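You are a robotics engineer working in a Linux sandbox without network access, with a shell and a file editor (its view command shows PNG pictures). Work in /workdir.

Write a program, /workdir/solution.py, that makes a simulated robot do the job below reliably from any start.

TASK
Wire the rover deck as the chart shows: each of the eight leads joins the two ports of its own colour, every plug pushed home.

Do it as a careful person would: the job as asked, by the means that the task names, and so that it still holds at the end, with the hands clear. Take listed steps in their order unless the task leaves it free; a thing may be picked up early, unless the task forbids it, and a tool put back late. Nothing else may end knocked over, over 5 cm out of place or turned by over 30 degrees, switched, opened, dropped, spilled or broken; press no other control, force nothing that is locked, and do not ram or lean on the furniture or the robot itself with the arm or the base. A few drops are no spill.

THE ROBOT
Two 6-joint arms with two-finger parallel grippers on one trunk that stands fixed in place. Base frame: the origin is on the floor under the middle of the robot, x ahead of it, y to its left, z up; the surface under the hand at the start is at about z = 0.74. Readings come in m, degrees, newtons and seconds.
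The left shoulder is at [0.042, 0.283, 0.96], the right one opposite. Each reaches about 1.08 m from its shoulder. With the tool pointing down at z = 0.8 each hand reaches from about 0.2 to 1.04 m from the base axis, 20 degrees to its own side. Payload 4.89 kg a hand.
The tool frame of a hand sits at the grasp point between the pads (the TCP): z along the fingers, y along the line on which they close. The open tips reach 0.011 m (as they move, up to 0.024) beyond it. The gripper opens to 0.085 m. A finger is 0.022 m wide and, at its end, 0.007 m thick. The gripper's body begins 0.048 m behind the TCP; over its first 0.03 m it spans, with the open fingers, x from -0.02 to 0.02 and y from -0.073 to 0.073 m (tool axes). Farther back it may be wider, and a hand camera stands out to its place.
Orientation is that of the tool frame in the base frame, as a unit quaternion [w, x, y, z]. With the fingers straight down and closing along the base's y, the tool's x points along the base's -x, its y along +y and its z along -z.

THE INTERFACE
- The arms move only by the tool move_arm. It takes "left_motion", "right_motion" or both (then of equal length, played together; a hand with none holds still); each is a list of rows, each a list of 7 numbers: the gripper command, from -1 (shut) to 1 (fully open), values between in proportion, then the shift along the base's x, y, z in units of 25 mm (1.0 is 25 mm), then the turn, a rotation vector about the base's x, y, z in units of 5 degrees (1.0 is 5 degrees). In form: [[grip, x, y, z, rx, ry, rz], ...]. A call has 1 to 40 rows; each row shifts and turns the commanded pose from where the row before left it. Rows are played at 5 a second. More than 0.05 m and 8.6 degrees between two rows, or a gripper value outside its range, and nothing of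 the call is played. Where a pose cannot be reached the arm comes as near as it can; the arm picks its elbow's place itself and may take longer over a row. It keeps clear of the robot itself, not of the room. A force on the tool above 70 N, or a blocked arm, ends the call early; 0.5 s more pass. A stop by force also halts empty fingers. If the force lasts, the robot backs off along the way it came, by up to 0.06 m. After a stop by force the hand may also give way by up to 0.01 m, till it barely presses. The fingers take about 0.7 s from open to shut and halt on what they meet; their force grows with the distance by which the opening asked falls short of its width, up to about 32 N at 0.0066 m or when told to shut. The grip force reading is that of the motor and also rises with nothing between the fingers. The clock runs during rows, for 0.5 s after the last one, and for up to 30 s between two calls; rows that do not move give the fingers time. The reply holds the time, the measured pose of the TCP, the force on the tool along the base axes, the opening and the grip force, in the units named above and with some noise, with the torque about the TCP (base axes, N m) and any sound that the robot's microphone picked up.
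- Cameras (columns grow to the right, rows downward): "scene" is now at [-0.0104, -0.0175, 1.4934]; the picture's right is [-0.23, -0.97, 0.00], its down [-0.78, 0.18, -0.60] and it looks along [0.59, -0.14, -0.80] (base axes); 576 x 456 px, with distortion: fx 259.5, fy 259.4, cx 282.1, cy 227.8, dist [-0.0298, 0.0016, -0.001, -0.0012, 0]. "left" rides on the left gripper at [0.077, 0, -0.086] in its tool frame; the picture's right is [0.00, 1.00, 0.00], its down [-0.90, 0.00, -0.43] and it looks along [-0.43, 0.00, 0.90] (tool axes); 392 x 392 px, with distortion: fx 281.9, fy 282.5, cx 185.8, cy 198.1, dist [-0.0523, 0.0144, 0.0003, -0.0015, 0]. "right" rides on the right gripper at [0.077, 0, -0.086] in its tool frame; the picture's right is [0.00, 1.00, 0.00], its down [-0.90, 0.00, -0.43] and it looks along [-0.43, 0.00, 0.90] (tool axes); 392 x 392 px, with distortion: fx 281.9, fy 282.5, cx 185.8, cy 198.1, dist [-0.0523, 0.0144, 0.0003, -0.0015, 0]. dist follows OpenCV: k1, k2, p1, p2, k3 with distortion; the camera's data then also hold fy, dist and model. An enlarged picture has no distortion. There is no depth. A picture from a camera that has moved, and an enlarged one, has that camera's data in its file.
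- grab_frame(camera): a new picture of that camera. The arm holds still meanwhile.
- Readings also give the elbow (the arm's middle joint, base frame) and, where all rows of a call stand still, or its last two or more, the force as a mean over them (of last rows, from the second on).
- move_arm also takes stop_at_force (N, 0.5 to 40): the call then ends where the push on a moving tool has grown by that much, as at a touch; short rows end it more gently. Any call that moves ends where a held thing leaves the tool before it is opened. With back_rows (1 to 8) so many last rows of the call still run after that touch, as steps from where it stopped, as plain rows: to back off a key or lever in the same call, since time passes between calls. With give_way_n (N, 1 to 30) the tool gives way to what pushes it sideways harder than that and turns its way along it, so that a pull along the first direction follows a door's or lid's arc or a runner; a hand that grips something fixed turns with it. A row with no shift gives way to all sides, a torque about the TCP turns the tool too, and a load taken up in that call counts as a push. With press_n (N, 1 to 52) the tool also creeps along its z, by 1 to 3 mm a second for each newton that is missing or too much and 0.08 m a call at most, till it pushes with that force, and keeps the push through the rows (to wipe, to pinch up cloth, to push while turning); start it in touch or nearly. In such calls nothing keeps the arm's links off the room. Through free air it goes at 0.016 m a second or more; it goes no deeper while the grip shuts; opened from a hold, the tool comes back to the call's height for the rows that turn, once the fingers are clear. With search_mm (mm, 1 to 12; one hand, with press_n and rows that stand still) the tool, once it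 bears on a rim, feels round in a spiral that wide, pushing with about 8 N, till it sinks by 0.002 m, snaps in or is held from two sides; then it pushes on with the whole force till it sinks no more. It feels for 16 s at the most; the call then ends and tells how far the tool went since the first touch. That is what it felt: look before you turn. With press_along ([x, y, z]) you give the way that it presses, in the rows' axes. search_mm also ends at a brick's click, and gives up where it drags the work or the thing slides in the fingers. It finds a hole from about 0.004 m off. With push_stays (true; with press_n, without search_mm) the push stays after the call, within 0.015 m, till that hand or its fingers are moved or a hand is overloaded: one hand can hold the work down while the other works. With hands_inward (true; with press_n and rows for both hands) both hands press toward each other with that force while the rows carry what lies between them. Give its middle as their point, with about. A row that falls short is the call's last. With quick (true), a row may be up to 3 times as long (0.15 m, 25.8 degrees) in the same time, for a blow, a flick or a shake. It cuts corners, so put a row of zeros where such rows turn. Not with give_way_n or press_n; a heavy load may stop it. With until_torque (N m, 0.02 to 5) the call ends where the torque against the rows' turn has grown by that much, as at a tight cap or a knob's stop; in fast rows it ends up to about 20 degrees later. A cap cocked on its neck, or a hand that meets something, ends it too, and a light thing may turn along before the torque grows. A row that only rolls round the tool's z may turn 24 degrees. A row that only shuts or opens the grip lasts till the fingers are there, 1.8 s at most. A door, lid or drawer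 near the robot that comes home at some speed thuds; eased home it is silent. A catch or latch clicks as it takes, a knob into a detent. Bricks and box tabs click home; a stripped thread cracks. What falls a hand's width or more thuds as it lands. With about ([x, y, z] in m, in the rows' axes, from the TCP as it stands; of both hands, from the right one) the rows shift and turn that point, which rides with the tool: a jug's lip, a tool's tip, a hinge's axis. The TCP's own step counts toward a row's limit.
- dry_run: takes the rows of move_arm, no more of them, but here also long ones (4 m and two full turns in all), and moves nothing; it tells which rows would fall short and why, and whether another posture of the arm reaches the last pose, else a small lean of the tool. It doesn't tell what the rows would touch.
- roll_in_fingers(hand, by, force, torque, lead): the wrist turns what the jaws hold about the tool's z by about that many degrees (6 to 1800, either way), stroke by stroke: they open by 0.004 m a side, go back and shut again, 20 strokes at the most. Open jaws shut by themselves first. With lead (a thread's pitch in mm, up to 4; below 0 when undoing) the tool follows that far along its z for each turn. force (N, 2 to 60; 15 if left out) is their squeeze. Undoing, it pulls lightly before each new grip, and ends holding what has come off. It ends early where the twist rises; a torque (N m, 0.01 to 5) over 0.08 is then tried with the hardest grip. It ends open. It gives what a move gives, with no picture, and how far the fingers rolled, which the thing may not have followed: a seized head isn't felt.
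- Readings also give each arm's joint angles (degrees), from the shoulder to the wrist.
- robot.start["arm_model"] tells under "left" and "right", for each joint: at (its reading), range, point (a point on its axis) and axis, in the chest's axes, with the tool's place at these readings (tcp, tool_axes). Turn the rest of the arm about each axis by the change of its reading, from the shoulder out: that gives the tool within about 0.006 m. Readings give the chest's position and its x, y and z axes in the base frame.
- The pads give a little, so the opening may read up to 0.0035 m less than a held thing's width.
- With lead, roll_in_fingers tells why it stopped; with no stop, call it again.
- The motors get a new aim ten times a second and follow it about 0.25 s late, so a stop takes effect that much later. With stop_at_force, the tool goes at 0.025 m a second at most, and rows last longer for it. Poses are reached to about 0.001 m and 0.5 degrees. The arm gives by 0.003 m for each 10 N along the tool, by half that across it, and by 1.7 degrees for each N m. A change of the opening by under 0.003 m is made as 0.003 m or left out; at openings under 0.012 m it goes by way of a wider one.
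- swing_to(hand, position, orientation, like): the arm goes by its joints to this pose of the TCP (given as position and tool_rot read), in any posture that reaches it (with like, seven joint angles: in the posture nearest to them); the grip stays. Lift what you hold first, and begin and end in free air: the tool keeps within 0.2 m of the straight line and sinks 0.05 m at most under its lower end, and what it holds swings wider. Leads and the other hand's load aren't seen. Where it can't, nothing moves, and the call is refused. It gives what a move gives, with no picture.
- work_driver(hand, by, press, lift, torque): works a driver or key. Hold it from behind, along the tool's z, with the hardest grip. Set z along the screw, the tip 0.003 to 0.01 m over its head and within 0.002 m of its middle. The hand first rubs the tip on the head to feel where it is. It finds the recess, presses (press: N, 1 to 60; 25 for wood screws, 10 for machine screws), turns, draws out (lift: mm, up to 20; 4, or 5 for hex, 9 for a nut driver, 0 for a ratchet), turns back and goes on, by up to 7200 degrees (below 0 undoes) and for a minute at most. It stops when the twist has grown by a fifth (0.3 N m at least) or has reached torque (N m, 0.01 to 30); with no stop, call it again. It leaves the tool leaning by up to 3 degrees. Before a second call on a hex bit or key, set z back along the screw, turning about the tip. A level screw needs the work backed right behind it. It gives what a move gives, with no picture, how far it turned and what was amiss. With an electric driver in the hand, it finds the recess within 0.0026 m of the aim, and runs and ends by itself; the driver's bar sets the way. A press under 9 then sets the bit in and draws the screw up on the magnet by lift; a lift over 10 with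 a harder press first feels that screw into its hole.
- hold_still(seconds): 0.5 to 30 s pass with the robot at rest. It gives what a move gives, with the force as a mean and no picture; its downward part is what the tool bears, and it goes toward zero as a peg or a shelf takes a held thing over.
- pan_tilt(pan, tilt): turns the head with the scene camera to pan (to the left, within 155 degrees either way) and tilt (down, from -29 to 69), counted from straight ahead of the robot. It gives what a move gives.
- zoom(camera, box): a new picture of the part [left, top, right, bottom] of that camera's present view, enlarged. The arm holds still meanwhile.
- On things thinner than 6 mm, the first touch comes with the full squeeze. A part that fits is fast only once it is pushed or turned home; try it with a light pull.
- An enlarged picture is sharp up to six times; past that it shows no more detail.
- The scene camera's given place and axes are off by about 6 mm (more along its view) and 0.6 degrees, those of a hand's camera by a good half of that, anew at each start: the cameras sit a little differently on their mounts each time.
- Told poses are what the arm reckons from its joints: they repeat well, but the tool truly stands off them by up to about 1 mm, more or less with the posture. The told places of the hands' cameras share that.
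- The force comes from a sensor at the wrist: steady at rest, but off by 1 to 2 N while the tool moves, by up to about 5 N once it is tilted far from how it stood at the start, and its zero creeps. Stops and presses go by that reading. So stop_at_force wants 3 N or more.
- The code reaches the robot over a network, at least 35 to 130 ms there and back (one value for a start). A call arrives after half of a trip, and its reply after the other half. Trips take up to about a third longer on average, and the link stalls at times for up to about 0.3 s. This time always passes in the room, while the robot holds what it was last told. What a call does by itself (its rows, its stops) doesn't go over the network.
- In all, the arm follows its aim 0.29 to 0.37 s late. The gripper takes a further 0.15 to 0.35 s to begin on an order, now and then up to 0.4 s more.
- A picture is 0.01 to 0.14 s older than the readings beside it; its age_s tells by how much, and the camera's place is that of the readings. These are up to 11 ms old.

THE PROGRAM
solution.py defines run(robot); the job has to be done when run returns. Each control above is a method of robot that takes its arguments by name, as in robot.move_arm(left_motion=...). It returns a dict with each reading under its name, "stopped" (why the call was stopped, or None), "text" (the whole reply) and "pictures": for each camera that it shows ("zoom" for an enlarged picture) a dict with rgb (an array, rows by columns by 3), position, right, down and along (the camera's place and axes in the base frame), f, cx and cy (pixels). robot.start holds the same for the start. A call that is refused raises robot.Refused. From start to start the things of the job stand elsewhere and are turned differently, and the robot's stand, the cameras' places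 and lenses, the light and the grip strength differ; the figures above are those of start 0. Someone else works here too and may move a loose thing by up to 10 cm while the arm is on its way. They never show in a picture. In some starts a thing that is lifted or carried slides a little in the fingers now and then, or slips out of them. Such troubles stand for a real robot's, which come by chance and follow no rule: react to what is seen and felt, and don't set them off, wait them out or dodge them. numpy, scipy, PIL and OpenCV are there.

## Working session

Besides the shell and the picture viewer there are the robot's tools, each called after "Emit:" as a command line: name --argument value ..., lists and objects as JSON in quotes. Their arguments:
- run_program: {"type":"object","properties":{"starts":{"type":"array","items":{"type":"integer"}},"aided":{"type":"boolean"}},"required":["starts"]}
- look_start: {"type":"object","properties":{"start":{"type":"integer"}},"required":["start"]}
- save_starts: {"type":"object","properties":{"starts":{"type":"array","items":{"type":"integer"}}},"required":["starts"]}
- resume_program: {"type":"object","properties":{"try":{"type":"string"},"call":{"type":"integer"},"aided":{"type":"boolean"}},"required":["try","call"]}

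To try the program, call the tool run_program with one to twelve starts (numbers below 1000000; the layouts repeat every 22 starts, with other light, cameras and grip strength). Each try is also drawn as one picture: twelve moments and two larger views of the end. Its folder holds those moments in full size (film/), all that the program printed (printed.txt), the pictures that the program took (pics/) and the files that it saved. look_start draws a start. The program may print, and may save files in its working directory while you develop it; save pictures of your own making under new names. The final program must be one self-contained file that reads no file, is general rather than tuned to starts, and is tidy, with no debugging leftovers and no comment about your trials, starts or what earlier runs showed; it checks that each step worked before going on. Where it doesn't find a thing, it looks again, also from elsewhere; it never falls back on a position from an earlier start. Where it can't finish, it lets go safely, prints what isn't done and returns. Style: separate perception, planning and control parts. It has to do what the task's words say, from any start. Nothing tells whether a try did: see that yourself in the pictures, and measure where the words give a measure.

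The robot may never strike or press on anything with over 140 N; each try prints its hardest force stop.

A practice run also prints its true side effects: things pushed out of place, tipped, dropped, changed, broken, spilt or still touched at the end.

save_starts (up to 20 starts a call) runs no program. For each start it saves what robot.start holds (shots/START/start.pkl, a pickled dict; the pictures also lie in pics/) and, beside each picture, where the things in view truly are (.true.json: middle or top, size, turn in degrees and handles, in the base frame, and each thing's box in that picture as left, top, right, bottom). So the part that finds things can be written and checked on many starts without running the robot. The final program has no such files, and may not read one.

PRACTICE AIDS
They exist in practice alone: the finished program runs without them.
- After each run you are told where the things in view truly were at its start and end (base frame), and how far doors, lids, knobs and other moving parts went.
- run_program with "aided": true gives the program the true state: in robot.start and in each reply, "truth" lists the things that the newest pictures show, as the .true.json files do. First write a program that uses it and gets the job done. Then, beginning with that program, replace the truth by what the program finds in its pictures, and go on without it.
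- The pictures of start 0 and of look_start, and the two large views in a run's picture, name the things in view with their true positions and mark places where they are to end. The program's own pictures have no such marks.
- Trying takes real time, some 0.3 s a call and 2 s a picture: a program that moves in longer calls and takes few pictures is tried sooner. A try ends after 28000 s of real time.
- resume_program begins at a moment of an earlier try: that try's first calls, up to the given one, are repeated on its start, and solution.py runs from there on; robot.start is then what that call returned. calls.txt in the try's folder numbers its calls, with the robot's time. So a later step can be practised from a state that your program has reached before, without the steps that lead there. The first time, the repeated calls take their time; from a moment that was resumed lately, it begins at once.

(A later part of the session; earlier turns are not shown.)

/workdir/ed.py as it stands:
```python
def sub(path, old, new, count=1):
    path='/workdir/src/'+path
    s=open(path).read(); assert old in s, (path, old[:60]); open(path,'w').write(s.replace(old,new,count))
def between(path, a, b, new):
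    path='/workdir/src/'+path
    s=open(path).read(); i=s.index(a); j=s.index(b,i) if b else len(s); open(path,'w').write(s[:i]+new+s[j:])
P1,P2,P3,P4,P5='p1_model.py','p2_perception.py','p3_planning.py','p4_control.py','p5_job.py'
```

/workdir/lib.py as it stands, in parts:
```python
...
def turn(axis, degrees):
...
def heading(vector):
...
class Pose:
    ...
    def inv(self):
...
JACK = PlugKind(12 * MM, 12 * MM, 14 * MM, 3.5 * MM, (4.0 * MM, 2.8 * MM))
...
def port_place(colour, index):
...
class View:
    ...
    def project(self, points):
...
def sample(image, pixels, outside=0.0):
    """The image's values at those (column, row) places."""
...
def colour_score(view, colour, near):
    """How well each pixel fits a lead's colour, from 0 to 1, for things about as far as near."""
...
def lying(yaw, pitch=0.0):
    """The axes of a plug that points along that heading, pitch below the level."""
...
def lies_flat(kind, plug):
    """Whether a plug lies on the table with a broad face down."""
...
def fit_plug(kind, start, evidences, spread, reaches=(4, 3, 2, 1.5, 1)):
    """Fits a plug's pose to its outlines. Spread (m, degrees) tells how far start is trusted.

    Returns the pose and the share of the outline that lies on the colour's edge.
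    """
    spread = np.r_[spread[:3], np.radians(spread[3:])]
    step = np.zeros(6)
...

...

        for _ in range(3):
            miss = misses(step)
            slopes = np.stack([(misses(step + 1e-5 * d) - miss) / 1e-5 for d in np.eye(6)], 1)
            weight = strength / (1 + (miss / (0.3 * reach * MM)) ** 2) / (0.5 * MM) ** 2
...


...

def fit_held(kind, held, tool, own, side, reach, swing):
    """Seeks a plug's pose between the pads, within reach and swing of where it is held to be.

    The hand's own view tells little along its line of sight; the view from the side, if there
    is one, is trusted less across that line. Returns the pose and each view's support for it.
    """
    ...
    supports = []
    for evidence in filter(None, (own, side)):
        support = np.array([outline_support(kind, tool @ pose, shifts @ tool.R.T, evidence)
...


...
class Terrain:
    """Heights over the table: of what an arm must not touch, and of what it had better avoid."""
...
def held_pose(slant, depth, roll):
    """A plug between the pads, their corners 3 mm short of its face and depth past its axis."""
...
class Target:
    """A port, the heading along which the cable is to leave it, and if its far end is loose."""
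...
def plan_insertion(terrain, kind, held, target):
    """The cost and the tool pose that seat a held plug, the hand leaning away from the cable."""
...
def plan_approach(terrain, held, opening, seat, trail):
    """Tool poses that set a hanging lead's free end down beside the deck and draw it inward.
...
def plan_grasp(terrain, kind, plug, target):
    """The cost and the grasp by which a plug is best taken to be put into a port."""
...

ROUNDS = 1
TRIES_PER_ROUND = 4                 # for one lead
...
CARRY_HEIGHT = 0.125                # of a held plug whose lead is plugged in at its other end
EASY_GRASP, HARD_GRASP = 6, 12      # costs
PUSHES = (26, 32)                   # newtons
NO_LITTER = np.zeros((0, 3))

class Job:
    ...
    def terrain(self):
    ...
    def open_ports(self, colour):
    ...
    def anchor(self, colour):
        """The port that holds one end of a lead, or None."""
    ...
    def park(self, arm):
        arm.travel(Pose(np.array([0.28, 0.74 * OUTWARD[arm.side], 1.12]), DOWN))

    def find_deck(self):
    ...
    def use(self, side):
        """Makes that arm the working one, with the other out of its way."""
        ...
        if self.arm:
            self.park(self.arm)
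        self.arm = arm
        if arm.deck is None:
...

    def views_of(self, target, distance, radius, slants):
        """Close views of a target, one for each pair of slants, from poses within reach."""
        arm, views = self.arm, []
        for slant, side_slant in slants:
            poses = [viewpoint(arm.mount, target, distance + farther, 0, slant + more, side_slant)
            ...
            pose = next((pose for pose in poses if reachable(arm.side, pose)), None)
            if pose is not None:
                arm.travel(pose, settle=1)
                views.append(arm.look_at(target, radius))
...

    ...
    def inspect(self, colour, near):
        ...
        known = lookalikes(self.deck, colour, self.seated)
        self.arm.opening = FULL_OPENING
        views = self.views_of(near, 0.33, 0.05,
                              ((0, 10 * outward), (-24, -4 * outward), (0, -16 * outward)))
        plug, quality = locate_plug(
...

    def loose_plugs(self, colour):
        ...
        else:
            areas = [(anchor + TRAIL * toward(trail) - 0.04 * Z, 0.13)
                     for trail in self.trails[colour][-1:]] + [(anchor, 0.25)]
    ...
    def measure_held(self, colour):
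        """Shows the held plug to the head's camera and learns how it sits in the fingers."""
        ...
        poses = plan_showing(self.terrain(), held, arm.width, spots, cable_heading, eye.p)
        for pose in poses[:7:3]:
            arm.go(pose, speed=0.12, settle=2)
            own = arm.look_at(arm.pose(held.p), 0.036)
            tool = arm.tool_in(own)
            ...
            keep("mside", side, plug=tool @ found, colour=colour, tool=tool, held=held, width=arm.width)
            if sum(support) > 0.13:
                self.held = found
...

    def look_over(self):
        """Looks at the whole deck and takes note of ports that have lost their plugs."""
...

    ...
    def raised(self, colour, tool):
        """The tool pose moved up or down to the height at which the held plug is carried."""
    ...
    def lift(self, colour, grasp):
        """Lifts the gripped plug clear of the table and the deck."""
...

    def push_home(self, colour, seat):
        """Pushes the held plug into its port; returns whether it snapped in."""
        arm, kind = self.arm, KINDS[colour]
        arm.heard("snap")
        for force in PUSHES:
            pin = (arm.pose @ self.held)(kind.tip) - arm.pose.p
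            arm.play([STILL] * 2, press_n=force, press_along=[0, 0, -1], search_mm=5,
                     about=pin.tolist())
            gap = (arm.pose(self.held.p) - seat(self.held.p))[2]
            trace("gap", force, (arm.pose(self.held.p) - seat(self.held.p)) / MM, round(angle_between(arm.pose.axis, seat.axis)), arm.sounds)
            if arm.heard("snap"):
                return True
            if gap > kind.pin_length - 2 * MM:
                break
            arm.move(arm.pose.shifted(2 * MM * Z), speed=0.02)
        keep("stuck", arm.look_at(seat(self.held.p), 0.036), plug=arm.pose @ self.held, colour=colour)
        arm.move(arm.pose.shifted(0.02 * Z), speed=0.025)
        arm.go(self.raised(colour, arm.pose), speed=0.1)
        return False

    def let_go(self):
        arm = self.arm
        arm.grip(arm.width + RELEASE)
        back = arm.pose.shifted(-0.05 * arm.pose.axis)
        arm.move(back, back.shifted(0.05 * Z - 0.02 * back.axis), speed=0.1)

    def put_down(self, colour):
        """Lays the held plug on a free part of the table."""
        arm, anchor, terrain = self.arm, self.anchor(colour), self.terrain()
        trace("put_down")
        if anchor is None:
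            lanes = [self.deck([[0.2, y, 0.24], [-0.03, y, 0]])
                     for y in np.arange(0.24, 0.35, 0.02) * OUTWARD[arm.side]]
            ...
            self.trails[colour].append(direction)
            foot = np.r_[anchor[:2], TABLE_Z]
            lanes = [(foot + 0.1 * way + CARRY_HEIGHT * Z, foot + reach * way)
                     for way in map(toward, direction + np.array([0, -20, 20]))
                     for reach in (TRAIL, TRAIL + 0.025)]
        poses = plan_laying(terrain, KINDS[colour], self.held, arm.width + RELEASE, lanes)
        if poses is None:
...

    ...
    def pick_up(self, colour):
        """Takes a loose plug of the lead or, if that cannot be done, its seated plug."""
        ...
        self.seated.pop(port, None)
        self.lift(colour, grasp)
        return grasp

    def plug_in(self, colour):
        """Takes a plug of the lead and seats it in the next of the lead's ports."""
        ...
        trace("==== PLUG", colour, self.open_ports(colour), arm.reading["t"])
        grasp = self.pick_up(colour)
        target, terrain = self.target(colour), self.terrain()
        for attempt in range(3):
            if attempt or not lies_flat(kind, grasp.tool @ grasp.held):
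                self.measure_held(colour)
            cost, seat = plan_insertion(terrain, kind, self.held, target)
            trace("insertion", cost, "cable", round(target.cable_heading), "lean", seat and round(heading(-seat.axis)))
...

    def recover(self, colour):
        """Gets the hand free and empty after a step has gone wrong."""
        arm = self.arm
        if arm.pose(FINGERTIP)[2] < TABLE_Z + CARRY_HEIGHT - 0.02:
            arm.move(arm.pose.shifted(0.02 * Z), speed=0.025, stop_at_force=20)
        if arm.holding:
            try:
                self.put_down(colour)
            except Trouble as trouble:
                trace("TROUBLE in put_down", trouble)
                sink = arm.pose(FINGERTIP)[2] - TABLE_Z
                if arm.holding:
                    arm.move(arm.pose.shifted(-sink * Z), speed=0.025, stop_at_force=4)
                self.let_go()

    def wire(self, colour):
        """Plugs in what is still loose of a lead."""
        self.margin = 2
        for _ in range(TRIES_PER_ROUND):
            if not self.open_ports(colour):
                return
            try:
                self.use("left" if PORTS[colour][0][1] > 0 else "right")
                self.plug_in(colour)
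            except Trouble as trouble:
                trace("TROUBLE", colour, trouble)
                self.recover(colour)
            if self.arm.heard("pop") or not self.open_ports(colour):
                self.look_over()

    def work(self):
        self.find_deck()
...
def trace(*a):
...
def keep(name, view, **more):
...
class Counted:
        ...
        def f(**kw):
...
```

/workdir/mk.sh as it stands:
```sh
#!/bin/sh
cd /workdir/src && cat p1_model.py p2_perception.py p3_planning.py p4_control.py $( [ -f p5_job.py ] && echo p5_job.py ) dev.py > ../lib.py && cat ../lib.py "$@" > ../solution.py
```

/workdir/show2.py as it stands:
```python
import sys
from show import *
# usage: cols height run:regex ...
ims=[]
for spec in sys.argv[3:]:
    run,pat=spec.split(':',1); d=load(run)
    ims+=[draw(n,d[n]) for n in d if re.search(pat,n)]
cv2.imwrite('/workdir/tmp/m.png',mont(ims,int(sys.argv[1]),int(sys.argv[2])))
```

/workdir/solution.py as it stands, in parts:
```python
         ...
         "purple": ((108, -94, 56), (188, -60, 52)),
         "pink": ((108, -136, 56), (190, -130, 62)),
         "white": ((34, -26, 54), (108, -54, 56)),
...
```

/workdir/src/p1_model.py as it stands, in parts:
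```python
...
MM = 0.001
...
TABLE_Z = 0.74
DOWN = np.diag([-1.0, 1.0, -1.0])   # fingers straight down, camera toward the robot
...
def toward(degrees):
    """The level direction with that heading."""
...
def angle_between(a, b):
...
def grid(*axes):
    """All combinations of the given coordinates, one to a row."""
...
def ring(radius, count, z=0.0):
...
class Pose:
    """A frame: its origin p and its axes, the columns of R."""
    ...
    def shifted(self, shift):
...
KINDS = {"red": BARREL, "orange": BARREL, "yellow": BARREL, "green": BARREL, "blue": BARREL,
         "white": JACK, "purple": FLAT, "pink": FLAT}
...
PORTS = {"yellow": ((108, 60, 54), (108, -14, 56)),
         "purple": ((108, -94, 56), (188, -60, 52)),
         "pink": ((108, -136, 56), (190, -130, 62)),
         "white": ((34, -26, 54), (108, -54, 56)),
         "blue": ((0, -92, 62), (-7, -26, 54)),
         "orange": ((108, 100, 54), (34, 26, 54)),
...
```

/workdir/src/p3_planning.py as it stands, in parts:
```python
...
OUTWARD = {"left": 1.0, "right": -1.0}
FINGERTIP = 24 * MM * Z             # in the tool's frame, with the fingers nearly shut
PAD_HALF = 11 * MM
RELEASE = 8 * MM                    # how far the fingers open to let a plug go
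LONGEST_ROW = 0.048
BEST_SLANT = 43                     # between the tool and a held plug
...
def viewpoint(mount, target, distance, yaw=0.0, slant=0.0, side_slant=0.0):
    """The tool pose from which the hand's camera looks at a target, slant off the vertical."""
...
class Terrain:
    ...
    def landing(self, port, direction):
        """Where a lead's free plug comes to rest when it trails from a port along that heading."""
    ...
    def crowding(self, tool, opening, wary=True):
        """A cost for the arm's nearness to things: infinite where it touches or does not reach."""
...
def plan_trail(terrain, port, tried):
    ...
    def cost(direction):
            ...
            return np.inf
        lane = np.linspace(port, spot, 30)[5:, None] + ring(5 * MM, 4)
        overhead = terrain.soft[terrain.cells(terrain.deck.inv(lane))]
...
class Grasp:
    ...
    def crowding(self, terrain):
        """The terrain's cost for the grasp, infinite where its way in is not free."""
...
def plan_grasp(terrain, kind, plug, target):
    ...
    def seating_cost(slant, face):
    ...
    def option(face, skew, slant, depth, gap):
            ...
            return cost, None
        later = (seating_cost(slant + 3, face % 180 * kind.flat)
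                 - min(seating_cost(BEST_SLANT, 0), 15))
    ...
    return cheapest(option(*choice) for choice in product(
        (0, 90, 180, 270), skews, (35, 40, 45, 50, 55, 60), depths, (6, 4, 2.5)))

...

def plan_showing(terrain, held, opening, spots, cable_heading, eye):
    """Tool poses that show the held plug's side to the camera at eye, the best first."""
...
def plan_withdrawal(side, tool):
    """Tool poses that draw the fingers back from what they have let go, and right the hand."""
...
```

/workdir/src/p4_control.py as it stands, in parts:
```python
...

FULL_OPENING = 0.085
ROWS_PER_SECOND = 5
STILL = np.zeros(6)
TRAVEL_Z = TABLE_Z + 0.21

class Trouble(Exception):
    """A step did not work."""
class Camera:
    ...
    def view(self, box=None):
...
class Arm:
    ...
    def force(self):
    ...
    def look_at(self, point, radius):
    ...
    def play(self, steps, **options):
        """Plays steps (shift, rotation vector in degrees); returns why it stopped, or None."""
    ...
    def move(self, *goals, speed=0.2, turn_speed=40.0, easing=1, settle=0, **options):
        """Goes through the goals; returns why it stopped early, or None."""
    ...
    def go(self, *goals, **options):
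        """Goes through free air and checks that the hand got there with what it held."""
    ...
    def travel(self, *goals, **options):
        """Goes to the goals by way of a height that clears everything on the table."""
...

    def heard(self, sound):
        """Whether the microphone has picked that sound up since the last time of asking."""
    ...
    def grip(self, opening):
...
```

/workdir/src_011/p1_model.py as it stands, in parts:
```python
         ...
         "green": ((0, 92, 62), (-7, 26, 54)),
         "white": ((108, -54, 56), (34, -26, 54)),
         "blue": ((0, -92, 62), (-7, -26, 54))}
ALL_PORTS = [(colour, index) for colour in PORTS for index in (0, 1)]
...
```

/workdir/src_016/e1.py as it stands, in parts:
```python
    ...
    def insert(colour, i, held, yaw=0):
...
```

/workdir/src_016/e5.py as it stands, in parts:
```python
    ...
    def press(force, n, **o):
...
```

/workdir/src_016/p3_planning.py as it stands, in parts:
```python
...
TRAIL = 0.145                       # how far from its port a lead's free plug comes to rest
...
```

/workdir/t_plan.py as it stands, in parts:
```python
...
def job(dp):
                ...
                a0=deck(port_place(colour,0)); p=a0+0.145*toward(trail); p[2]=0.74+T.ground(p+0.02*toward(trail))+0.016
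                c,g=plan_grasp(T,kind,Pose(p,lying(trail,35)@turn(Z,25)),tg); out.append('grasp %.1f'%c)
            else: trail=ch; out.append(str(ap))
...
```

View /workdir/tmp/m.png

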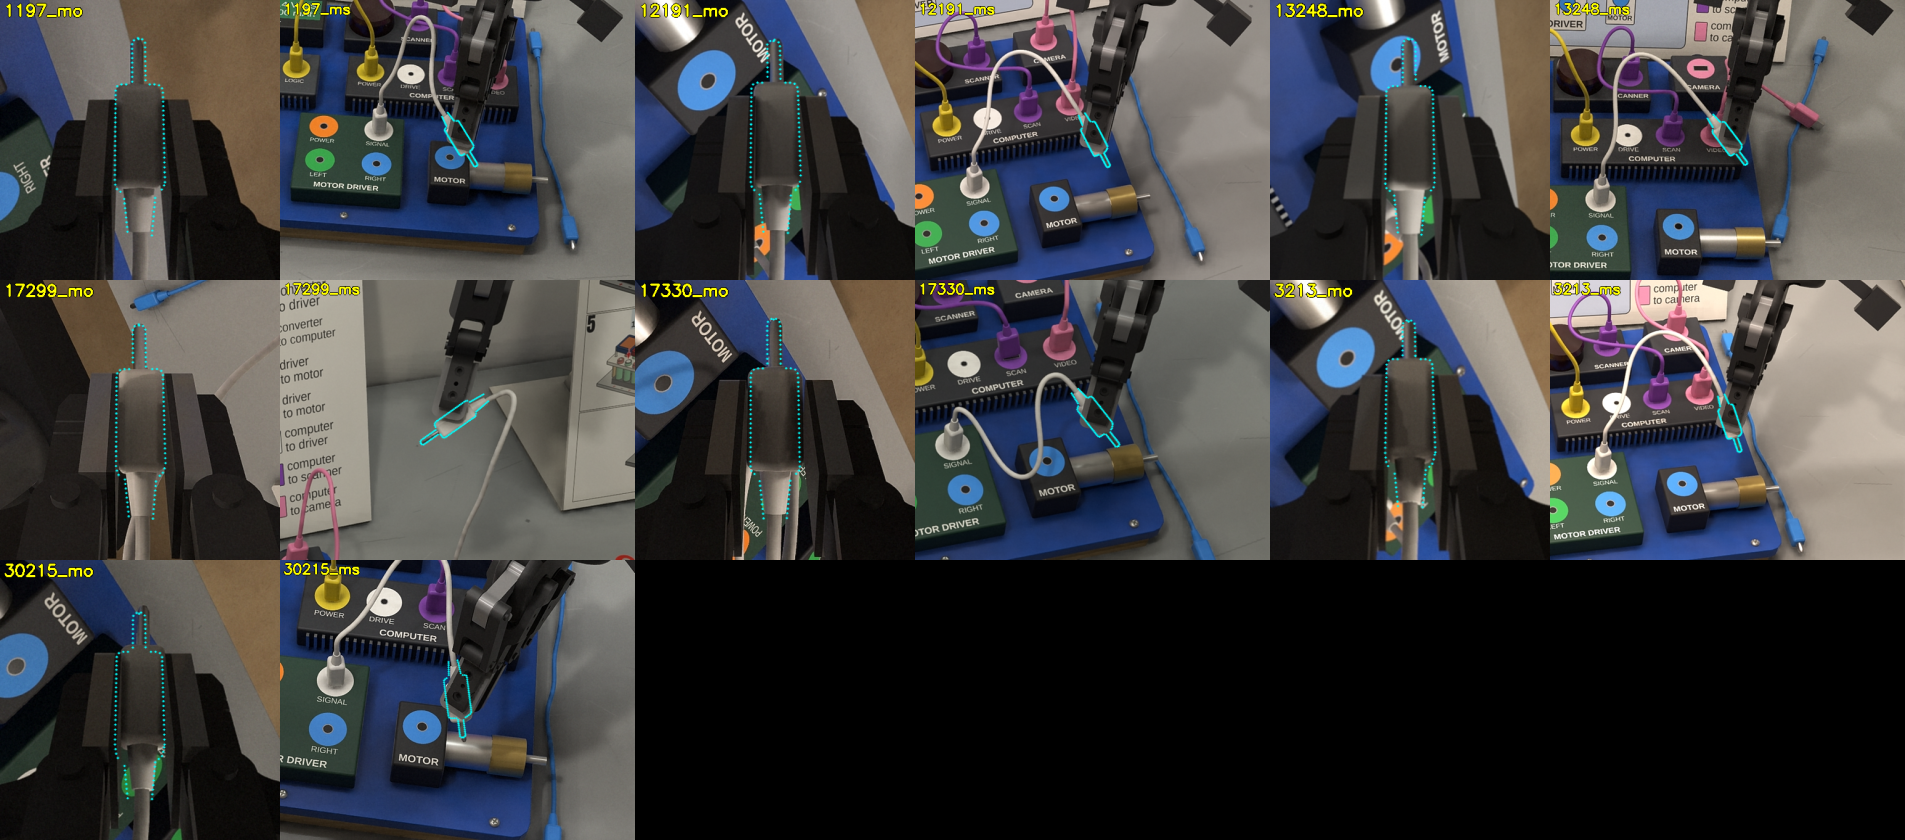

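```bash
cd /workdir && cat > /tmp/e2.py <<'EOF'
import sys; sys.path.insert(0,'/workdir')
from ed import *
# --- perception
sub(P2,'''def fit_held(''','''def colour_of(plug, view):
    """The colour of a plug that fills a good part of a view; white shows as none at all."""
    pixels = view.project(plug(grid([-2, 2], [-2, 2], np.arange(-10, 11, 2)) * MM))
    return max(PORTS, key=lambda colour: 0.3 if colour == "white" else sample(
        colour_score(view, colour, plug.p), pixels).mean())


def fit_held(''')
sub(P2,'''    The hand's own view tells little along its line of sight; the view from the side, if there
    is one, is trusted less across that line. Returns the pose and each view's support for it.''','''    The hand's own view tells little along its line of sight; the view from the side is trusted
    less across that line. Returns the pose and each view's support for it.''')
sub(P2,'for evidence in filter(None, (own, side)):','for evidence in (own, side):')
# --- planning
between(P3,'''        later = (seating_cost(slant + 3''','''    skews = ''','''        sitting = face % 180 * kind.flat
        later = (0.7 * seating_cost(slant + 3 + sag // 2, sitting)
                 + 0.3 * min(seating_cost(slant + 3 + sag, sitting), 30)
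                 - min(seating_cost(BEST_SLANT, 0), 15))
        return (cost + later + abs(slant + sag / 2 - BEST_SLANT) / 8 + abs(skew) / 4
                + abs(depth - 7) / 4 + 2 * max(3 - depth, 0) + 12 / gap ** 2
                + 2 * (1 - steepness)), grasp

    sag = int(np.clip(angle_between(plug.axis, Z) - 90, 0, 16))   # under the hand, before it shuts
''')
sub(P3,'(35, 40, 45, 50, 55, 60), depths','range(30, 61, 5), depths')
sub(P3,'''def plan_showing(''','''def plan_view(terrain, mount, target, distance, slant, side_slant):
    """A free tool pose from which the hand's camera sees a target about as asked, or None."""
    poses = (viewpoint(mount, target, distance + farther, 0, slant + more, side_slant)
             for more in (0, -10, 10, -20, 20, -30) for farther in (0, 0.05))
    return next((pose for pose in poses if np.isfinite(terrain.crowding(pose, FULL_OPENING))), None)


def plan_showing(''')
sub(P4,'FULL_OPENING = 0.085\n','')
sub(P3,'RELEASE = ','FULL_OPENING = 0.085\nRELEASE = ')
# --- job
sub(P5,'''        arm.travel(Pose(np.array([0.28, 0.74 * OUTWARD[arm.side], 1.12]), DOWN))
''','''        """Takes an arm out to its side, clear of the table and of the head's view."""
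        ahead, aside = (Pose(np.array([x, y * OUTWARD[arm.side], z]), DOWN)
                        for x, y, z in ((0.44, 0.42, 1.08), (0.28, 0.74, 1.12)))
        if np.linalg.norm(arm.pose.p - aside.p) > 0.01:
            arm.opening = FULL_OPENING
            arm.travel(ahead, aside)
''')
between(P5,'''        arm, views = self.arm, []
        for slant, side_slant in slants:''','''            if pose is not None:
                arm.travel(pose, settle=1)''','''        arm, terrain, views = self.arm, self.terrain(), []
        for slant, side_slant in slants:
            pose = plan_view(terrain, arm.mount, target, distance, slant, side_slant)
''')
sub(P5,'''(anchor + TRAIL * toward(trail) - 0.04 * Z, 0.13)''','''(self.terrain().landing(anchor, trail) + 0.015 * Z, 0.13)''')
between(P5,'''        for pose in poses[:7:3]:''','''            own = arm.look_at''','''        best = -np.inf
        for pose in poses[:7:3]:
            arm.go(pose, speed=0.12, easing=4 if anchor is None else 1, settle=2)
''')
between(P5,'''            if sum(support) > 0.13:''','''    def look_over''','''            if sum(support) > best and colour_of(tool @ found, own) == colour:
                best, self.held = sum(support), found
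            if best > 0.25:
                break
        if best < 0.05:
            raise Trouble("the plug does not show in the fingers")

''')
sub(P5,'''        self.arm.opening = FULL_OPENING
        self.park(self.arm)
''','''        self.park(self.arm)
''')
between(P5,'    def push_home','    def put_down','''    def push_home(self, colour, seat):
        """Pushes the held plug into its port; returns whether it snapped in.

        The pin feels for the socket first. If it sticks in the mouth, the hand is set straight
        again for a plain push.
        """
        arm, kind, held = self.arm, KINDS[colour], self.held
        arm.heard("snap")
        arm.press(held(kind.tip), SEARCH_PUSH, 2, search_mm=5)
        gap = (arm.pose(held.p) - seat(held.p))[2]
        trace("gap", SEARCH_PUSH, (arm.pose(self.held.p) - seat(self.held.p)) / MM, round(angle_between(arm.pose.axis, seat.axis)), arm.sounds)
        if arm.heard("snap"):
            return True
        keep("stuck", arm.look_at(seat(self.held.p), 0.036), plug=arm.pose @ self.held, colour=colour)
        if gap < kind.pin_length - 2 * MM:
            arm.move(seat.shifted((gap + 1 * MM) * Z), speed=0.02)
            unloaded = arm.force[2]
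            arm.press(held(kind.tip), PLAIN_PUSH, 7)
            trace("gap", PLAIN_PUSH, (arm.pose(self.held.p) - seat(self.held.p)) / MM, round(angle_between(arm.pose.axis, seat.axis)), arm.sounds)
            arm.move(arm.pose.shifted(max(arm.force[2] - unloaded, 0) * ARM_GIVE * Z), speed=0.02)
            if arm.heard("snap") and not arm.heard("pop"):
                return True
        arm.move(arm.pose.shifted(0.02 * Z), speed=0.025)
        arm.go(self.raised(colour, arm.pose), speed=0.1)
        return False

    def let_go(self):
        arm = self.arm
        arm.grip(min(arm.width + RELEASE, FULL_OPENING))
        arm.move(*plan_withdrawal(arm.side, arm.pose), speed=0.1)

''')
sub(P5,'''PUSHES = (26, 32)                   # newtons
''','''SEARCH_PUSH, PLAIN_PUSH = 26, 30    # newtons
''')
sub(P4,'''TRAVEL_Z =''','''ARM_GIVE = 0.25 * MM                # for each newton
TRAVEL_Z =''')
sub(P4,'''    def heard(self''','''    def press(self, point, force, rows, **options):
        """Pushes straight down with a point of the tool's frame."""
        self.play([STILL] * rows, press_n=force, press_along=[0, 0, -1],
                  about=(self.pose.R @ point).tolist(), **options)

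    def heard(self''')
between(P5,'''            foot = np.r_[anchor[:2], TABLE_Z]''','''        poses = plan_laying''','''            foot = np.r_[anchor[:2], TABLE_Z]
            lanes = [(foot + 0.1 * toward(way) + CARRY_HEIGHT * Z,
                      terrain.landing(anchor, way) - short * toward(way))
                     for way in direction + np.array([0, -20, 20]) for short in (0, 0.015)]
''')
between(P5,'    def recover','    def work','''    def recover(self, colour):
        """Gets the hand free, empty and more upright after a step has gone wrong."""
        arm = self.arm
        if arm.pose(FINGERTIP)[2] < TABLE_Z + CARRY_HEIGHT - 0.02:
            arm.move(arm.pose.shifted(0.02 * Z), speed=0.025, stop_at_force=20)
        try:
            if arm.holding:
                return self.put_down(colour)
        except Trouble as trouble:
            trace("TROUBLE in put_down", trouble)
        if arm.holding:
            sink = arm.pose(FINGERTIP)[2] - TABLE_Z
            arm.move(arm.pose.shifted(-sink * Z), speed=0.025, stop_at_force=4)
        self.let_go()

    def wire(self, colour):
        """Plugs in what is still loose of a lead."""
        self.margin = 2
        for _ in range(TRIES_PER_ROUND):
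            if not self.open_ports(colour):
                return
            try:
                self.use("left" if PORTS[colour][0][1] > 0 else "right")
                self.plug_in(colour)
                if self.arm.heard("pop") or not self.open_ports(colour):
                    self.look_over()
            except Trouble as trouble:
                trace("TROUBLE", colour, trouble)
                self.recover(colour)

''')
sub(P5,'''        for attempt in range(3):
            if attempt or not lies_flat(kind, grasp.tool @ grasp.held):
                self.measure_held(colour)
''','''        for _ in range(3):
            self.measure_held(colour)
''')
sub(P5,'''        grasp = self.pick_up(colour)
''','''        self.pick_up(colour)
''')
sub(P5,'''        self.lift(colour, grasp)
        return grasp
''','''        self.lift(colour, grasp)
''')
sub(P5,'ROUNDS = 1','ROUNDS = 2')
EOF
python3 /tmp/e2.py && ./mk.sh && sed -i 's/p=a0+0.145\*toward(trail); p\[2\]=.*/p=T.landing(a0,trail); p[2]=0.74+0.0125/; s/lying(trail,35)@turn(Z,25)/lying(trail,33)@turn(Z,0 if kind.flat else 20)/' t_plan.py && sed -i 's/gap 32/gap 30/' gaps.py && OMP_NUM_THREADS=1 python3 t_plan.py 4 | cut -c1-140; grep -A3 "R   26 \[\]" runs/017_start17/log.txt | cut -c1-150 | head -24
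```

```text
deck (0.371, 0.078)
yellow0 90: 2@-90 2@-90 13@105 tilt 30 low 37 0s || yellow1 90: 1@-180 1@-180 inf@None grasp 1.1 1s
purple0 270: 4@-180 4@-180 inf@None 13@-90 tilt 35 low 32 0s || purple1 -157: 17@-180 18@-180 inf@None 5@-90 grasp 3.6 1s
pink0 270: 4@-180 4@-180 inf@None 13@-90 tilt 35 low 22 0s || pink1 -176: 21@-180 21@-180 inf@None 2@-90 grasp 7.0 1s
white0 270: 3@105 4@135 7@150 tilt 30 low 37 0s || white1 159: 9@-180 9@-180 inf@None grasp 17.2 1s
blue0 270: 4@150 5@135 5@120 tilt 34 low 28 0s || blue1 -84: 1@-180 2@120 9@135 grasp 1.8 1s
orange0 90: 4@-180 4@-180 13@120 tilt 30 low 33 0s || orange1 45: 1@150 1@150 inf@None grasp 1.5 1s
red0 90: 6@165 5@-180 13@120 tilt 30 low 21 0s || red1 176: 3@75 3@75 3@75 grasp 0.9 1s
green0 90: 3@-150 6@-150 9@-120 tilt 34 low 33 0s || green1 84: 1@-180 6@-180 10@-165 grasp 2.7 1s
deck (0.378, -0.132)
yellow0 90: 3@-90 3@-90 12@90 tilt 30 low 37 0s || yellow1 90: 1@-180 1@-180 inf@None grasp 1.1 1s
purple0 270: 4@-180 4@-180 inf@None 14@-90 tilt 30 low 33 0s || purple1 -157: 17@-180 18@-180 inf@None 5@-90 grasp 3.5 0s
pink0 270: 4@-180 4@-180 inf@None 14@-90 tilt 30 low 33 0s || pink1 -176: 21@-180 21@-180 inf@None 3@-90 grasp 6.9 0s
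white0 270: 2@105 3@135 6@150 tilt 30 low 37 0s || white1 159: 9@-180 9@-180 inf@None grasp 17.2 0s
blue0 270: 3@150 5@135 4@120 tilt 30 low 36 0s || blue1 -84: 1@-180 2@120 3@120 grasp 1.7 0s
orange0 90: 4@-180 4@-180 13@90 tilt 35 low 42 0s || orange1 45: 1@150 1@150 13@150 grasp 0.8 1s
red0 90: 6@165 6@-180 13@90 tilt 35 low 40 0s || red1 176: 2@75 2@75 2@90 grasp 0.9 1s
green0 90: 4@-150 7@-150 10@-135 tilt 34 low 28 0s || green1 84: 1@-180 6@-180 10@-165 grasp 2.7 1s
deck (0.582, -0.068)
yellow0 90: 2@-90 3@-105 13@90 tilt 30 low 37 0s || yellow1 90: 1@-165 1@-180 inf@None grasp 1.0 1s
purple0 270: 4@-180 4@-180 inf@None 13@-90 tilt 35 low 32 0s || purple1 -157: 17@-180 18@-180 inf@None 5@-90 grasp 3.5 0s
pink0 270: 4@-180 4@-180 inf@None 13@-90 tilt 35 low 22 0s || pink1 -176: 21@-180 21@-180 inf@None 3@-90 grasp 6.9 0s
white0 270: 2@105 3@135 14@150 tilt 30 low 37 0s || white1 159: 9@-180 9@-180 inf@None grasp 17.2 0s
blue0 270: 3@150 4@135 4@120 tilt 34 low 28 0s || blue1 -84: 1@165 2@120 3@120 grasp 1.4 1s
orange0 90: 4@-180 4@-180 12@105 tilt 35 low 42 0s || orange1 45: 1@150 1@150 17@165 grasp 0.8 1s
red0 90: 6@165 5@-180 12@105 tilt 35 low 30 0s || red1 176: 2@75 2@75 3@90 grasp 0.9 1s
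green0 90: 3@-150 6@-150 8@-120 tilt 34 low 28 0s || green1 84: 1@-180 6@-180 10@-150 grasp 2.7 1s
deck (0.48, -0.03)
yellow0 90: 2@-90 2@-90 12@105 tilt 30 low 37 0s || yellow1 90: 1@-180 1@-180 inf@None grasp 1.1 1s
purple0 270: 4@-180 4@-180 inf@None 13@-90 tilt 35 low 32 0s || purple1 -157: 17@-180 18@-180 inf@None 5@-90 grasp 3.5 0s
pink0 270: 4@-180 4@-180 inf@None 13@-90 tilt 35 low 22 0s || pink1 -176: 21@-180 21@-180 inf@None 3@-90 grasp 6.9 0s
white0 270: 3@105 3@135 6@150 tilt 30 low 37 0s || white1 159: 9@-180 9@-180 inf@None grasp 17.2 0s
blue0 270: 3@150 5@135 4@120 tilt 34 low 28 0s || blue1 -84: 1@-180 2@120 3@120 grasp 1.6 1s
orange0 90: 4@-180 4@-180 12@105 tilt 35 low 42 0s || orange1 45: 1@150 1@150 17@165 grasp 0.8 1s
red0 90: 6@165 5@-180 13@105 tilt 35 low 30 0s || red1 176: 2@75 3@75 3@90 grasp 0.9 1s
green0 90: 3@-150 6@-150 9@-120 tilt 34 low 28 0s || green1 84: 1@-180 6@-180 10@-150 grasp 2.7 1s
```

```bash
cd /workdir && cat > t_x.py <<'EOF'
import os,sys
os.chdir('/workdir/tmp'); sys.path.insert(0,'/workdir')
from lib import *
deck=Pose(np.r_[0.48,-0.03,0.74],np.eye(3)); seated={(c,i) for c in ('yellow','purple','pink') for i in (0,1)}|{('white',0)}
T=Terrain('right',deck,seated,NO_LITTER,2); a0=deck(port_place('white',0)); p1=deck(port_place('white',1)); tg=Target(p1,heading(a0-p1),False)
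for d in range(225,300,8):
    p=T.landing(a0,d); p[2]=0.753; out=[]
    for dy,roll in ((0,0),(0,25),(-15,-25),(15,40)):
        c,g=plan_grasp(T,JACK,Pose(p,lying(d+dy,35)@turn(Z,roll)),tg); out.append('%.0f(%.0f)'%(c,g.crowding(T) if g else -1))
    print(d,(deck.inv(p)/MM).round(),*out)
EOF
OMP_NUM_THREADS=1 python3 t_x.py; for s in 1 12 13 3 30; do awk '/==== PLUG/{c=$4 $5} c=="white[1]" && /located|\] grasp/{print}' runs/016_start$s/log.txt | cut -c1-100; grep -h "insertion.*cable 2[0-5]" runs/016_start$s/log.txt; done
```

```text
225 [ -93. -153.   13.] 6(5) 10(8) 7(2) 17(15)
233 [ -74. -170.   13.] 18(3) 15(6) 18(3) 17(11)
241 [ -53. -183.   13.] inf(-1) inf(-1) inf(-1) 21(2)
249 [ -31. -194.   13.] 74(1) 80(1) 75(1) 81(1)
257 [  -6. -201.   13.] 73(0) 74(1) 13(1) 77(1)
265 [  18. -205.   13.] 17(1) 80(0) 10(8) 23(2)
273 [  43. -206.   13.] 4(3) 13(4) 11(5) 11(1)
281 [  68. -203.   13.] 10(3) 9(4) 16(6) 11(1)
289 [  93. -196.   13.] 14(3) 14(1) 22(10) 13(2)
297 [ 116. -186.   13.] 21(2) 17(4) inf(-1) 13(1)
[184] located white [  -3.2 -122.5   50.9] yaw 93 pitch 7 roll -13 0.41
[190] located white [ -46.4 -192.5   15.9] yaw -124 pitch 40 roll -4 0.84
[190] grasp 6.59 ('c(-3.7,24.5) a45 r15', 22, [63.0, 5.0, 8.0]) cable 0
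[168] insertion 4.346 cable 230 lean 105
[184] located white [ -87.6 -158.7   12.8] yaw -140 pitch 32 roll -5 0.723
[184] grasp 4.208 ('c(-2.2,22.0) a40 r0', 20, [37.0, 18.0, -4.0]) cable 0
[168] insertion 4.434 cable 230 lean 105
[241] located white [ -36.9 -196.6   15.6] yaw -106 pitch 40 roll -18 0.836
[241] grasp 1.937 ('c(-3.7,24.5) a45 r0', 24, [62.0, 3.0, -14.0]) cable 1
[225] insertion 4.438 cable 230 lean 105
[206] located white [ -86.9 -161.1   13.7] yaw -139 pitch 31 roll -10 0.695
[206] grasp 4.826 ('c(-2.9,21.6) a35 r0', 20, [33.0, 23.0, -10.0]) cable 0
[190] insertion 4.182 cable 230 lean 105
[208] located white [-106.9 -116.5   11. ] yaw -168 pitch 35 roll -1 0.77
[208] grasp 9.225 ('c(-2.9,21.6) a35 r0', 24, [11.0, 20.0, -1.0]) cable 9
[190] insertion 4.857 cable 230 lean 105
```

```bash
cd /workdir && cat > /tmp/e3.py <<'EOF'
import sys; sys.path.insert(0,'/workdir')
from ed import *
sub(P1,'''         "white": ((34, -26, 54), (108, -54, 56)),
''','')
sub(P1,'''         "purple": ((108, -94''','''         "white": ((108, -54, 56), (34, -26, 54)),
         "purple": ((108, -94''')
EOF
python3 /tmp/e3.py && ./mk.sh && OMP_NUM_THREADS=1 python3 t_plan.py 3 | cut -c1-140 | grep -v "^red\|^green\|^orange\|^yellow"
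```

```text
deck (0.371, 0.078)
white0 270: 4@-180 4@-180 13@-90 tilt 35 low 32 0s || white1 -21: 0@-165 1@-150 4@150 grasp 0.9 1s
purple0 270: 10@0 14@-180 inf@None 13@-90 tilt 30 low 33 0s || purple1 -157: 23@-180 25@-180 inf@None 5@-90 grasp 9.7 0s
pink0 270: 4@-180 4@-180 inf@None 13@-90 tilt 35 low 22 0s || pink1 -176: 22@-180 22@-180 inf@None 2@-90 grasp 7.8 0s
blue0 270: 4@150 5@135 5@120 tilt 34 low 28 0s || blue1 -84: 1@-180 2@120 9@135 grasp 1.8 1s
deck (0.378, -0.132)
white0 270: 4@-180 4@-180 13@-105 tilt 30 low 33 0s || white1 -21: 0@-180 1@150 4@150 grasp 1.3 1s
purple0 270: 15@-180 14@-180 inf@None 14@-90 tilt 30 low 33 0s || purple1 -157: 23@-180 25@-180 inf@None 5@-90 grasp 9.6 0s
pink0 270: 4@-180 4@-180 inf@None 14@-90 tilt 30 low 33 0s || pink1 -176: 22@-180 22@-180 inf@None 3@-90 grasp 7.8 0s
blue0 270: 3@150 5@135 4@120 tilt 30 low 36 0s || blue1 -84: 1@-180 2@120 3@120 grasp 1.7 1s
deck (0.582, -0.068)
white0 270: 4@-180 4@-180 13@-105 tilt 35 low 32 0s || white1 -21: 0@165 0@150 11@150 grasp 1.1 1s
purple0 270: 15@-180 14@-180 inf@None 13@-90 tilt 35 low 32 0s || purple1 -157: 23@-180 25@-180 inf@None 5@-90 grasp 9.6 0s
pink0 270: 4@-180 4@-180 inf@None 13@-90 tilt 35 low 22 0s || pink1 -176: 22@-180 22@-180 inf@None 3@-90 grasp 7.8 0s
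blue0 270: 3@150 4@135 4@120 tilt 34 low 28 0s || blue1 -84: 1@165 2@120 3@120 grasp 1.4 1s
```

```bash
cd /workdir && cat > t_x.py <<'EOF'
import os,sys
os.chdir('/workdir/tmp'); sys.path.insert(0,'/workdir')
from lib import *
deck=Pose(np.r_[0.48,-0.03,0.74],np.eye(3))
for done in (('yellow','purple','pink'),('yellow','purple')):
  seated={(c,i) for c in done for i in (0,1)}; print(done)
  T0=Terrain('right',deck,seated,NO_LITTER,2);T=Terrain('right',deck,seated|{('white',0)},NO_LITTER,2); a0=deck(port_place('white',0)); p1=deck(port_place('white',1)); tg=Target(p1,heading(a0-p1),False)
  for d in (175,185,195,205,235,240,245,250,255,260,265):
    p=T.landing(a0,d); p[2]=0.753; out=[]
    for dy,roll in ((0,0),(0,25),(-15,-25),(15,40)):
        c,g=plan_grasp(T,JACK,Pose(p,lying(d+dy,33)@turn(Z,roll)),tg); out.append('%.0f(%.0f)'%(c,g.crowding(T) if g else -1))
    h=held_pose(43,5*MM,0); c,seat=plan_insertion(T0,JACK,h,Target(a0,d,True)); ps=plan_approach(T0,h,0.012,seat,d)
    print(d,(deck.inv(p)/MM).round(),*out,'| ins %.0f@%.0f'%(c,heading(-seat.axis)),ps and [round(T0.crowding(q,0.012)) for q in ps],ps and round((ps[-1].p-seat.p)[2]/MM))
EOF
OMP_NUM_THREADS=1 python3 t_x.py; python3 show2.py 2 600 '016_start1:408_end' '016_start3:43._end'
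```

```text
('yellow', 'purple', 'pink')
175 [-71. -38.  13.] inf(-1) inf(-1) inf(-1) inf(-1) | ins 12@-180 [0, 0, 0, 9] 68
185 [-71. -70.  13.] inf(-1) inf(-1) inf(-1) inf(-1) | ins 12@-180 [0, 0, 0, 9] 68
195 [ -66. -101.   13.] inf(-1) inf(-1) inf(-1) inf(-1) | ins 12@-180 [0, 0, 11, 13] 58
205 [ -55. -130.   13.] inf(-1) inf(-1) inf(-1) inf(-1) | ins 12@-180 [0, 11, 11, 13] 68
235 [   5. -201.   13.] 11(0) 9(1) 5(1) 11(4) | ins 9@-180 [0, 0, 0, 0] 42
240 [  18. -210.   13.] 7(0) 10(2) 2(0) 12(2) | ins 8@-180 [0, 0, 0, 0] 32
245 [  32. -217.   13.] 3(1) 11(0) 2(0) 12(4) | ins 7@-180 [0, 0, 0, 1] 24
250 [  46. -223.   13.] 3(0) 6(0) 4(0) 10(1) | ins 7@-180 [0, 0, 11, 13] 59
255 [  61. -228.   13.] 4(0) 7(0) 4(0) 8(1) | ins 6@-180 [0, 0, 0, 10] 60
260 [  77. -231.   13.] 5(1) 7(0) 4(0) 7(0) | ins 5@-180 [0, 0, 1, 10] 60
265 [  92. -233.   13.] 6(2) 4(0) 4(0) 5(0) | ins 5@-180 [0, 0, 3, 10] 51
('yellow', 'purple')
175 [-71. -38.  13.] inf(-1) inf(-1) inf(-1) inf(-1) | ins 12@-180 [0, 0, 0, 9] 68
185 [-71. -70.  13.] inf(-1) inf(-1) inf(-1) inf(-1) | ins 12@-180 [0, 0, 0, 9] 68
195 [ -66. -101.   13.] inf(-1) inf(-1) inf(-1) inf(-1) | ins 12@-180 [0, 0, 11, 13] 58
205 [ -55. -130.   13.] inf(-1) inf(-1) inf(-1) inf(-1) | ins 12@-180 [0, 11, 11, 13] 68
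235 [   5. -201.   13.] 11(1) 7(0) 5(0) 8(1) | ins 9@-180 [0, 0, 0, 0] 42
240 [  18. -210.   13.] 6(0) 7(0) 1(0) 6(0) | ins 8@-180 [0, 0, 0, 0] 32
245 [  32. -217.   13.] 2(0) 7(0) 1(0) 6(0) | ins 7@-180 [0, 0, 0, 1] 24
250 [  46. -223.   13.] 1(0) 6(0) 1(0) 6(0) | ins 7@-180 [0, 0, 11, 13] 59
255 [  61. -228.   13.] 1(0) 5(0) 1(0) 6(0) | ins 6@-180 [0, 0, 0, 10] 60
260 [  77. -231.   13.] 1(0) 5(0) 1(0) 7(0) | ins 5@-180 [0, 0, 1, 10] 60
265 [  92. -233.   13.] 1(0) 1(0) 1(0) 5(0) | ins 5@-180 [0, 0, 2, 10] 51
```

View /workdir/tmp/m.png

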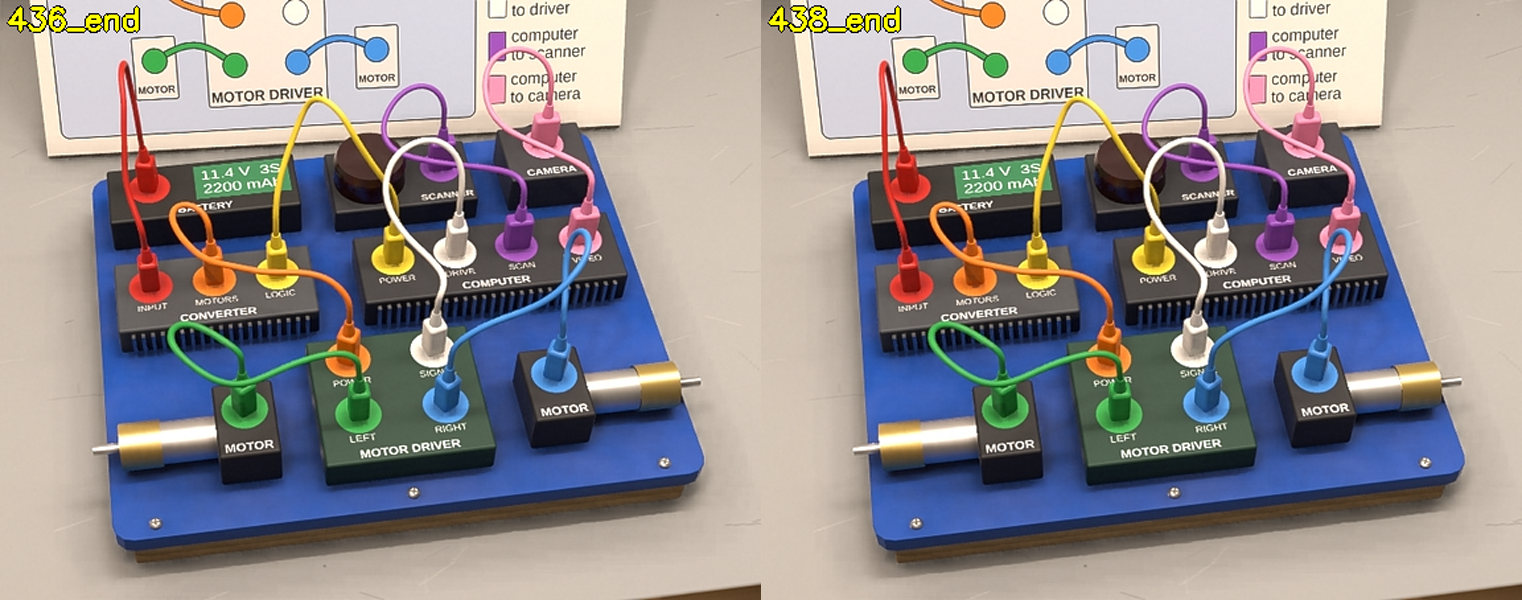

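```bash
cd /workdir && cat > /tmp/e3.py <<'EOF'
import sys; sys.path.insert(0,'/workdir')
from ed import *
sub(P1,'''         "white": ((108, -54, 56), (34, -26, 54)),
''','')
sub(P1,'''         "pink": ((108, -136''','''         "white": ((108, -54, 56), (34, -26, 54)),
         "pink": ((108, -136''')
EOF
python3 /tmp/e3.py && ./mk.sh && OMP_NUM_THREADS=1 python3 t_plan.py 2 | cut -c1-140 | grep -v "^red\|^green\|^orange\|^yellow"; python3 -m pyflakes solution.py 2>&1 | head; grep -n "TRAIL\b\|STRETCHES\|\.stretch\b" solution.py
```

```text
deck (0.371, 0.078)
purple0 270: 4@-180 4@-180 inf@None 13@-90 tilt 35 low 32 0s || purple1 -157: 17@-180 18@-180 inf@None 5@-90 grasp 3.6 0s
white0 240: 8@-180 8@165 inf@None tilt 34 low 59 0s || white1 -21: 0@-165 1@-150 4@150 grasp 9.3 0s
pink0 270: 4@-180 4@-180 inf@None 13@-90 tilt 35 low 22 0s || pink1 -176: 22@-180 22@-180 inf@None 2@-90 grasp 7.8 0s
blue0 270: 4@150 5@135 5@120 tilt 34 low 28 0s || blue1 -84: 1@-180 2@120 9@135 grasp 1.8 1s
deck (0.378, -0.132)
purple0 270: 4@-180 4@-180 inf@None 14@-90 tilt 30 low 33 0s || purple1 -157: 17@-180 18@-180 inf@None 5@-90 grasp 3.5 1s
white0 240: 8@-180 7@165 inf@None tilt 0 low 30 0s || white1 -21: 0@-180 1@150 4@150 grasp 9.6 1s
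pink0 270: 4@-180 4@-180 inf@None 14@-90 tilt 30 low 33 0s || pink1 -176: 22@-180 22@-180 inf@None 3@-90 grasp 7.8 0s
blue0 270: 3@150 5@135 4@120 tilt 30 low 36 0s || blue1 -84: 1@-180 2@120 3@120 grasp 1.7 1s
python3.13: No module named pyflakes
```

```bash
cd /workdir && python3 - <<'EOF'
from ed import *
sub(P3,'lane = np.linspace(port, spot, 30)[5:, None] + ring(5 * MM, 4)','lane = np.linspace(port, spot, 30)[5:]')
EOF
./mk.sh && OMP_NUM_THREADS=1 python3 t_plan.py 4 | cut -c1-140 | grep "^white"
```

```text
white0 240: 8@-180 8@165 inf@None tilt 34 low 59 0s || white1 -21: 0@-165 1@-150 4@150 grasp 9.3 1s
white0 240: 8@-180 7@165 inf@None tilt 0 low 30 0s || white1 -21: 0@-180 1@150 4@150 grasp 9.6 0s
white0 240: 8@-180 7@165 inf@None tilt 34 low 59 0s || white1 -21: 0@165 0@150 11@150 grasp 9.5 1s
white0 240: 8@-180 7@165 inf@None tilt 34 low 33 0s || white1 -21: 0@-180 1@-150 4@150 grasp 9.5 0s
```

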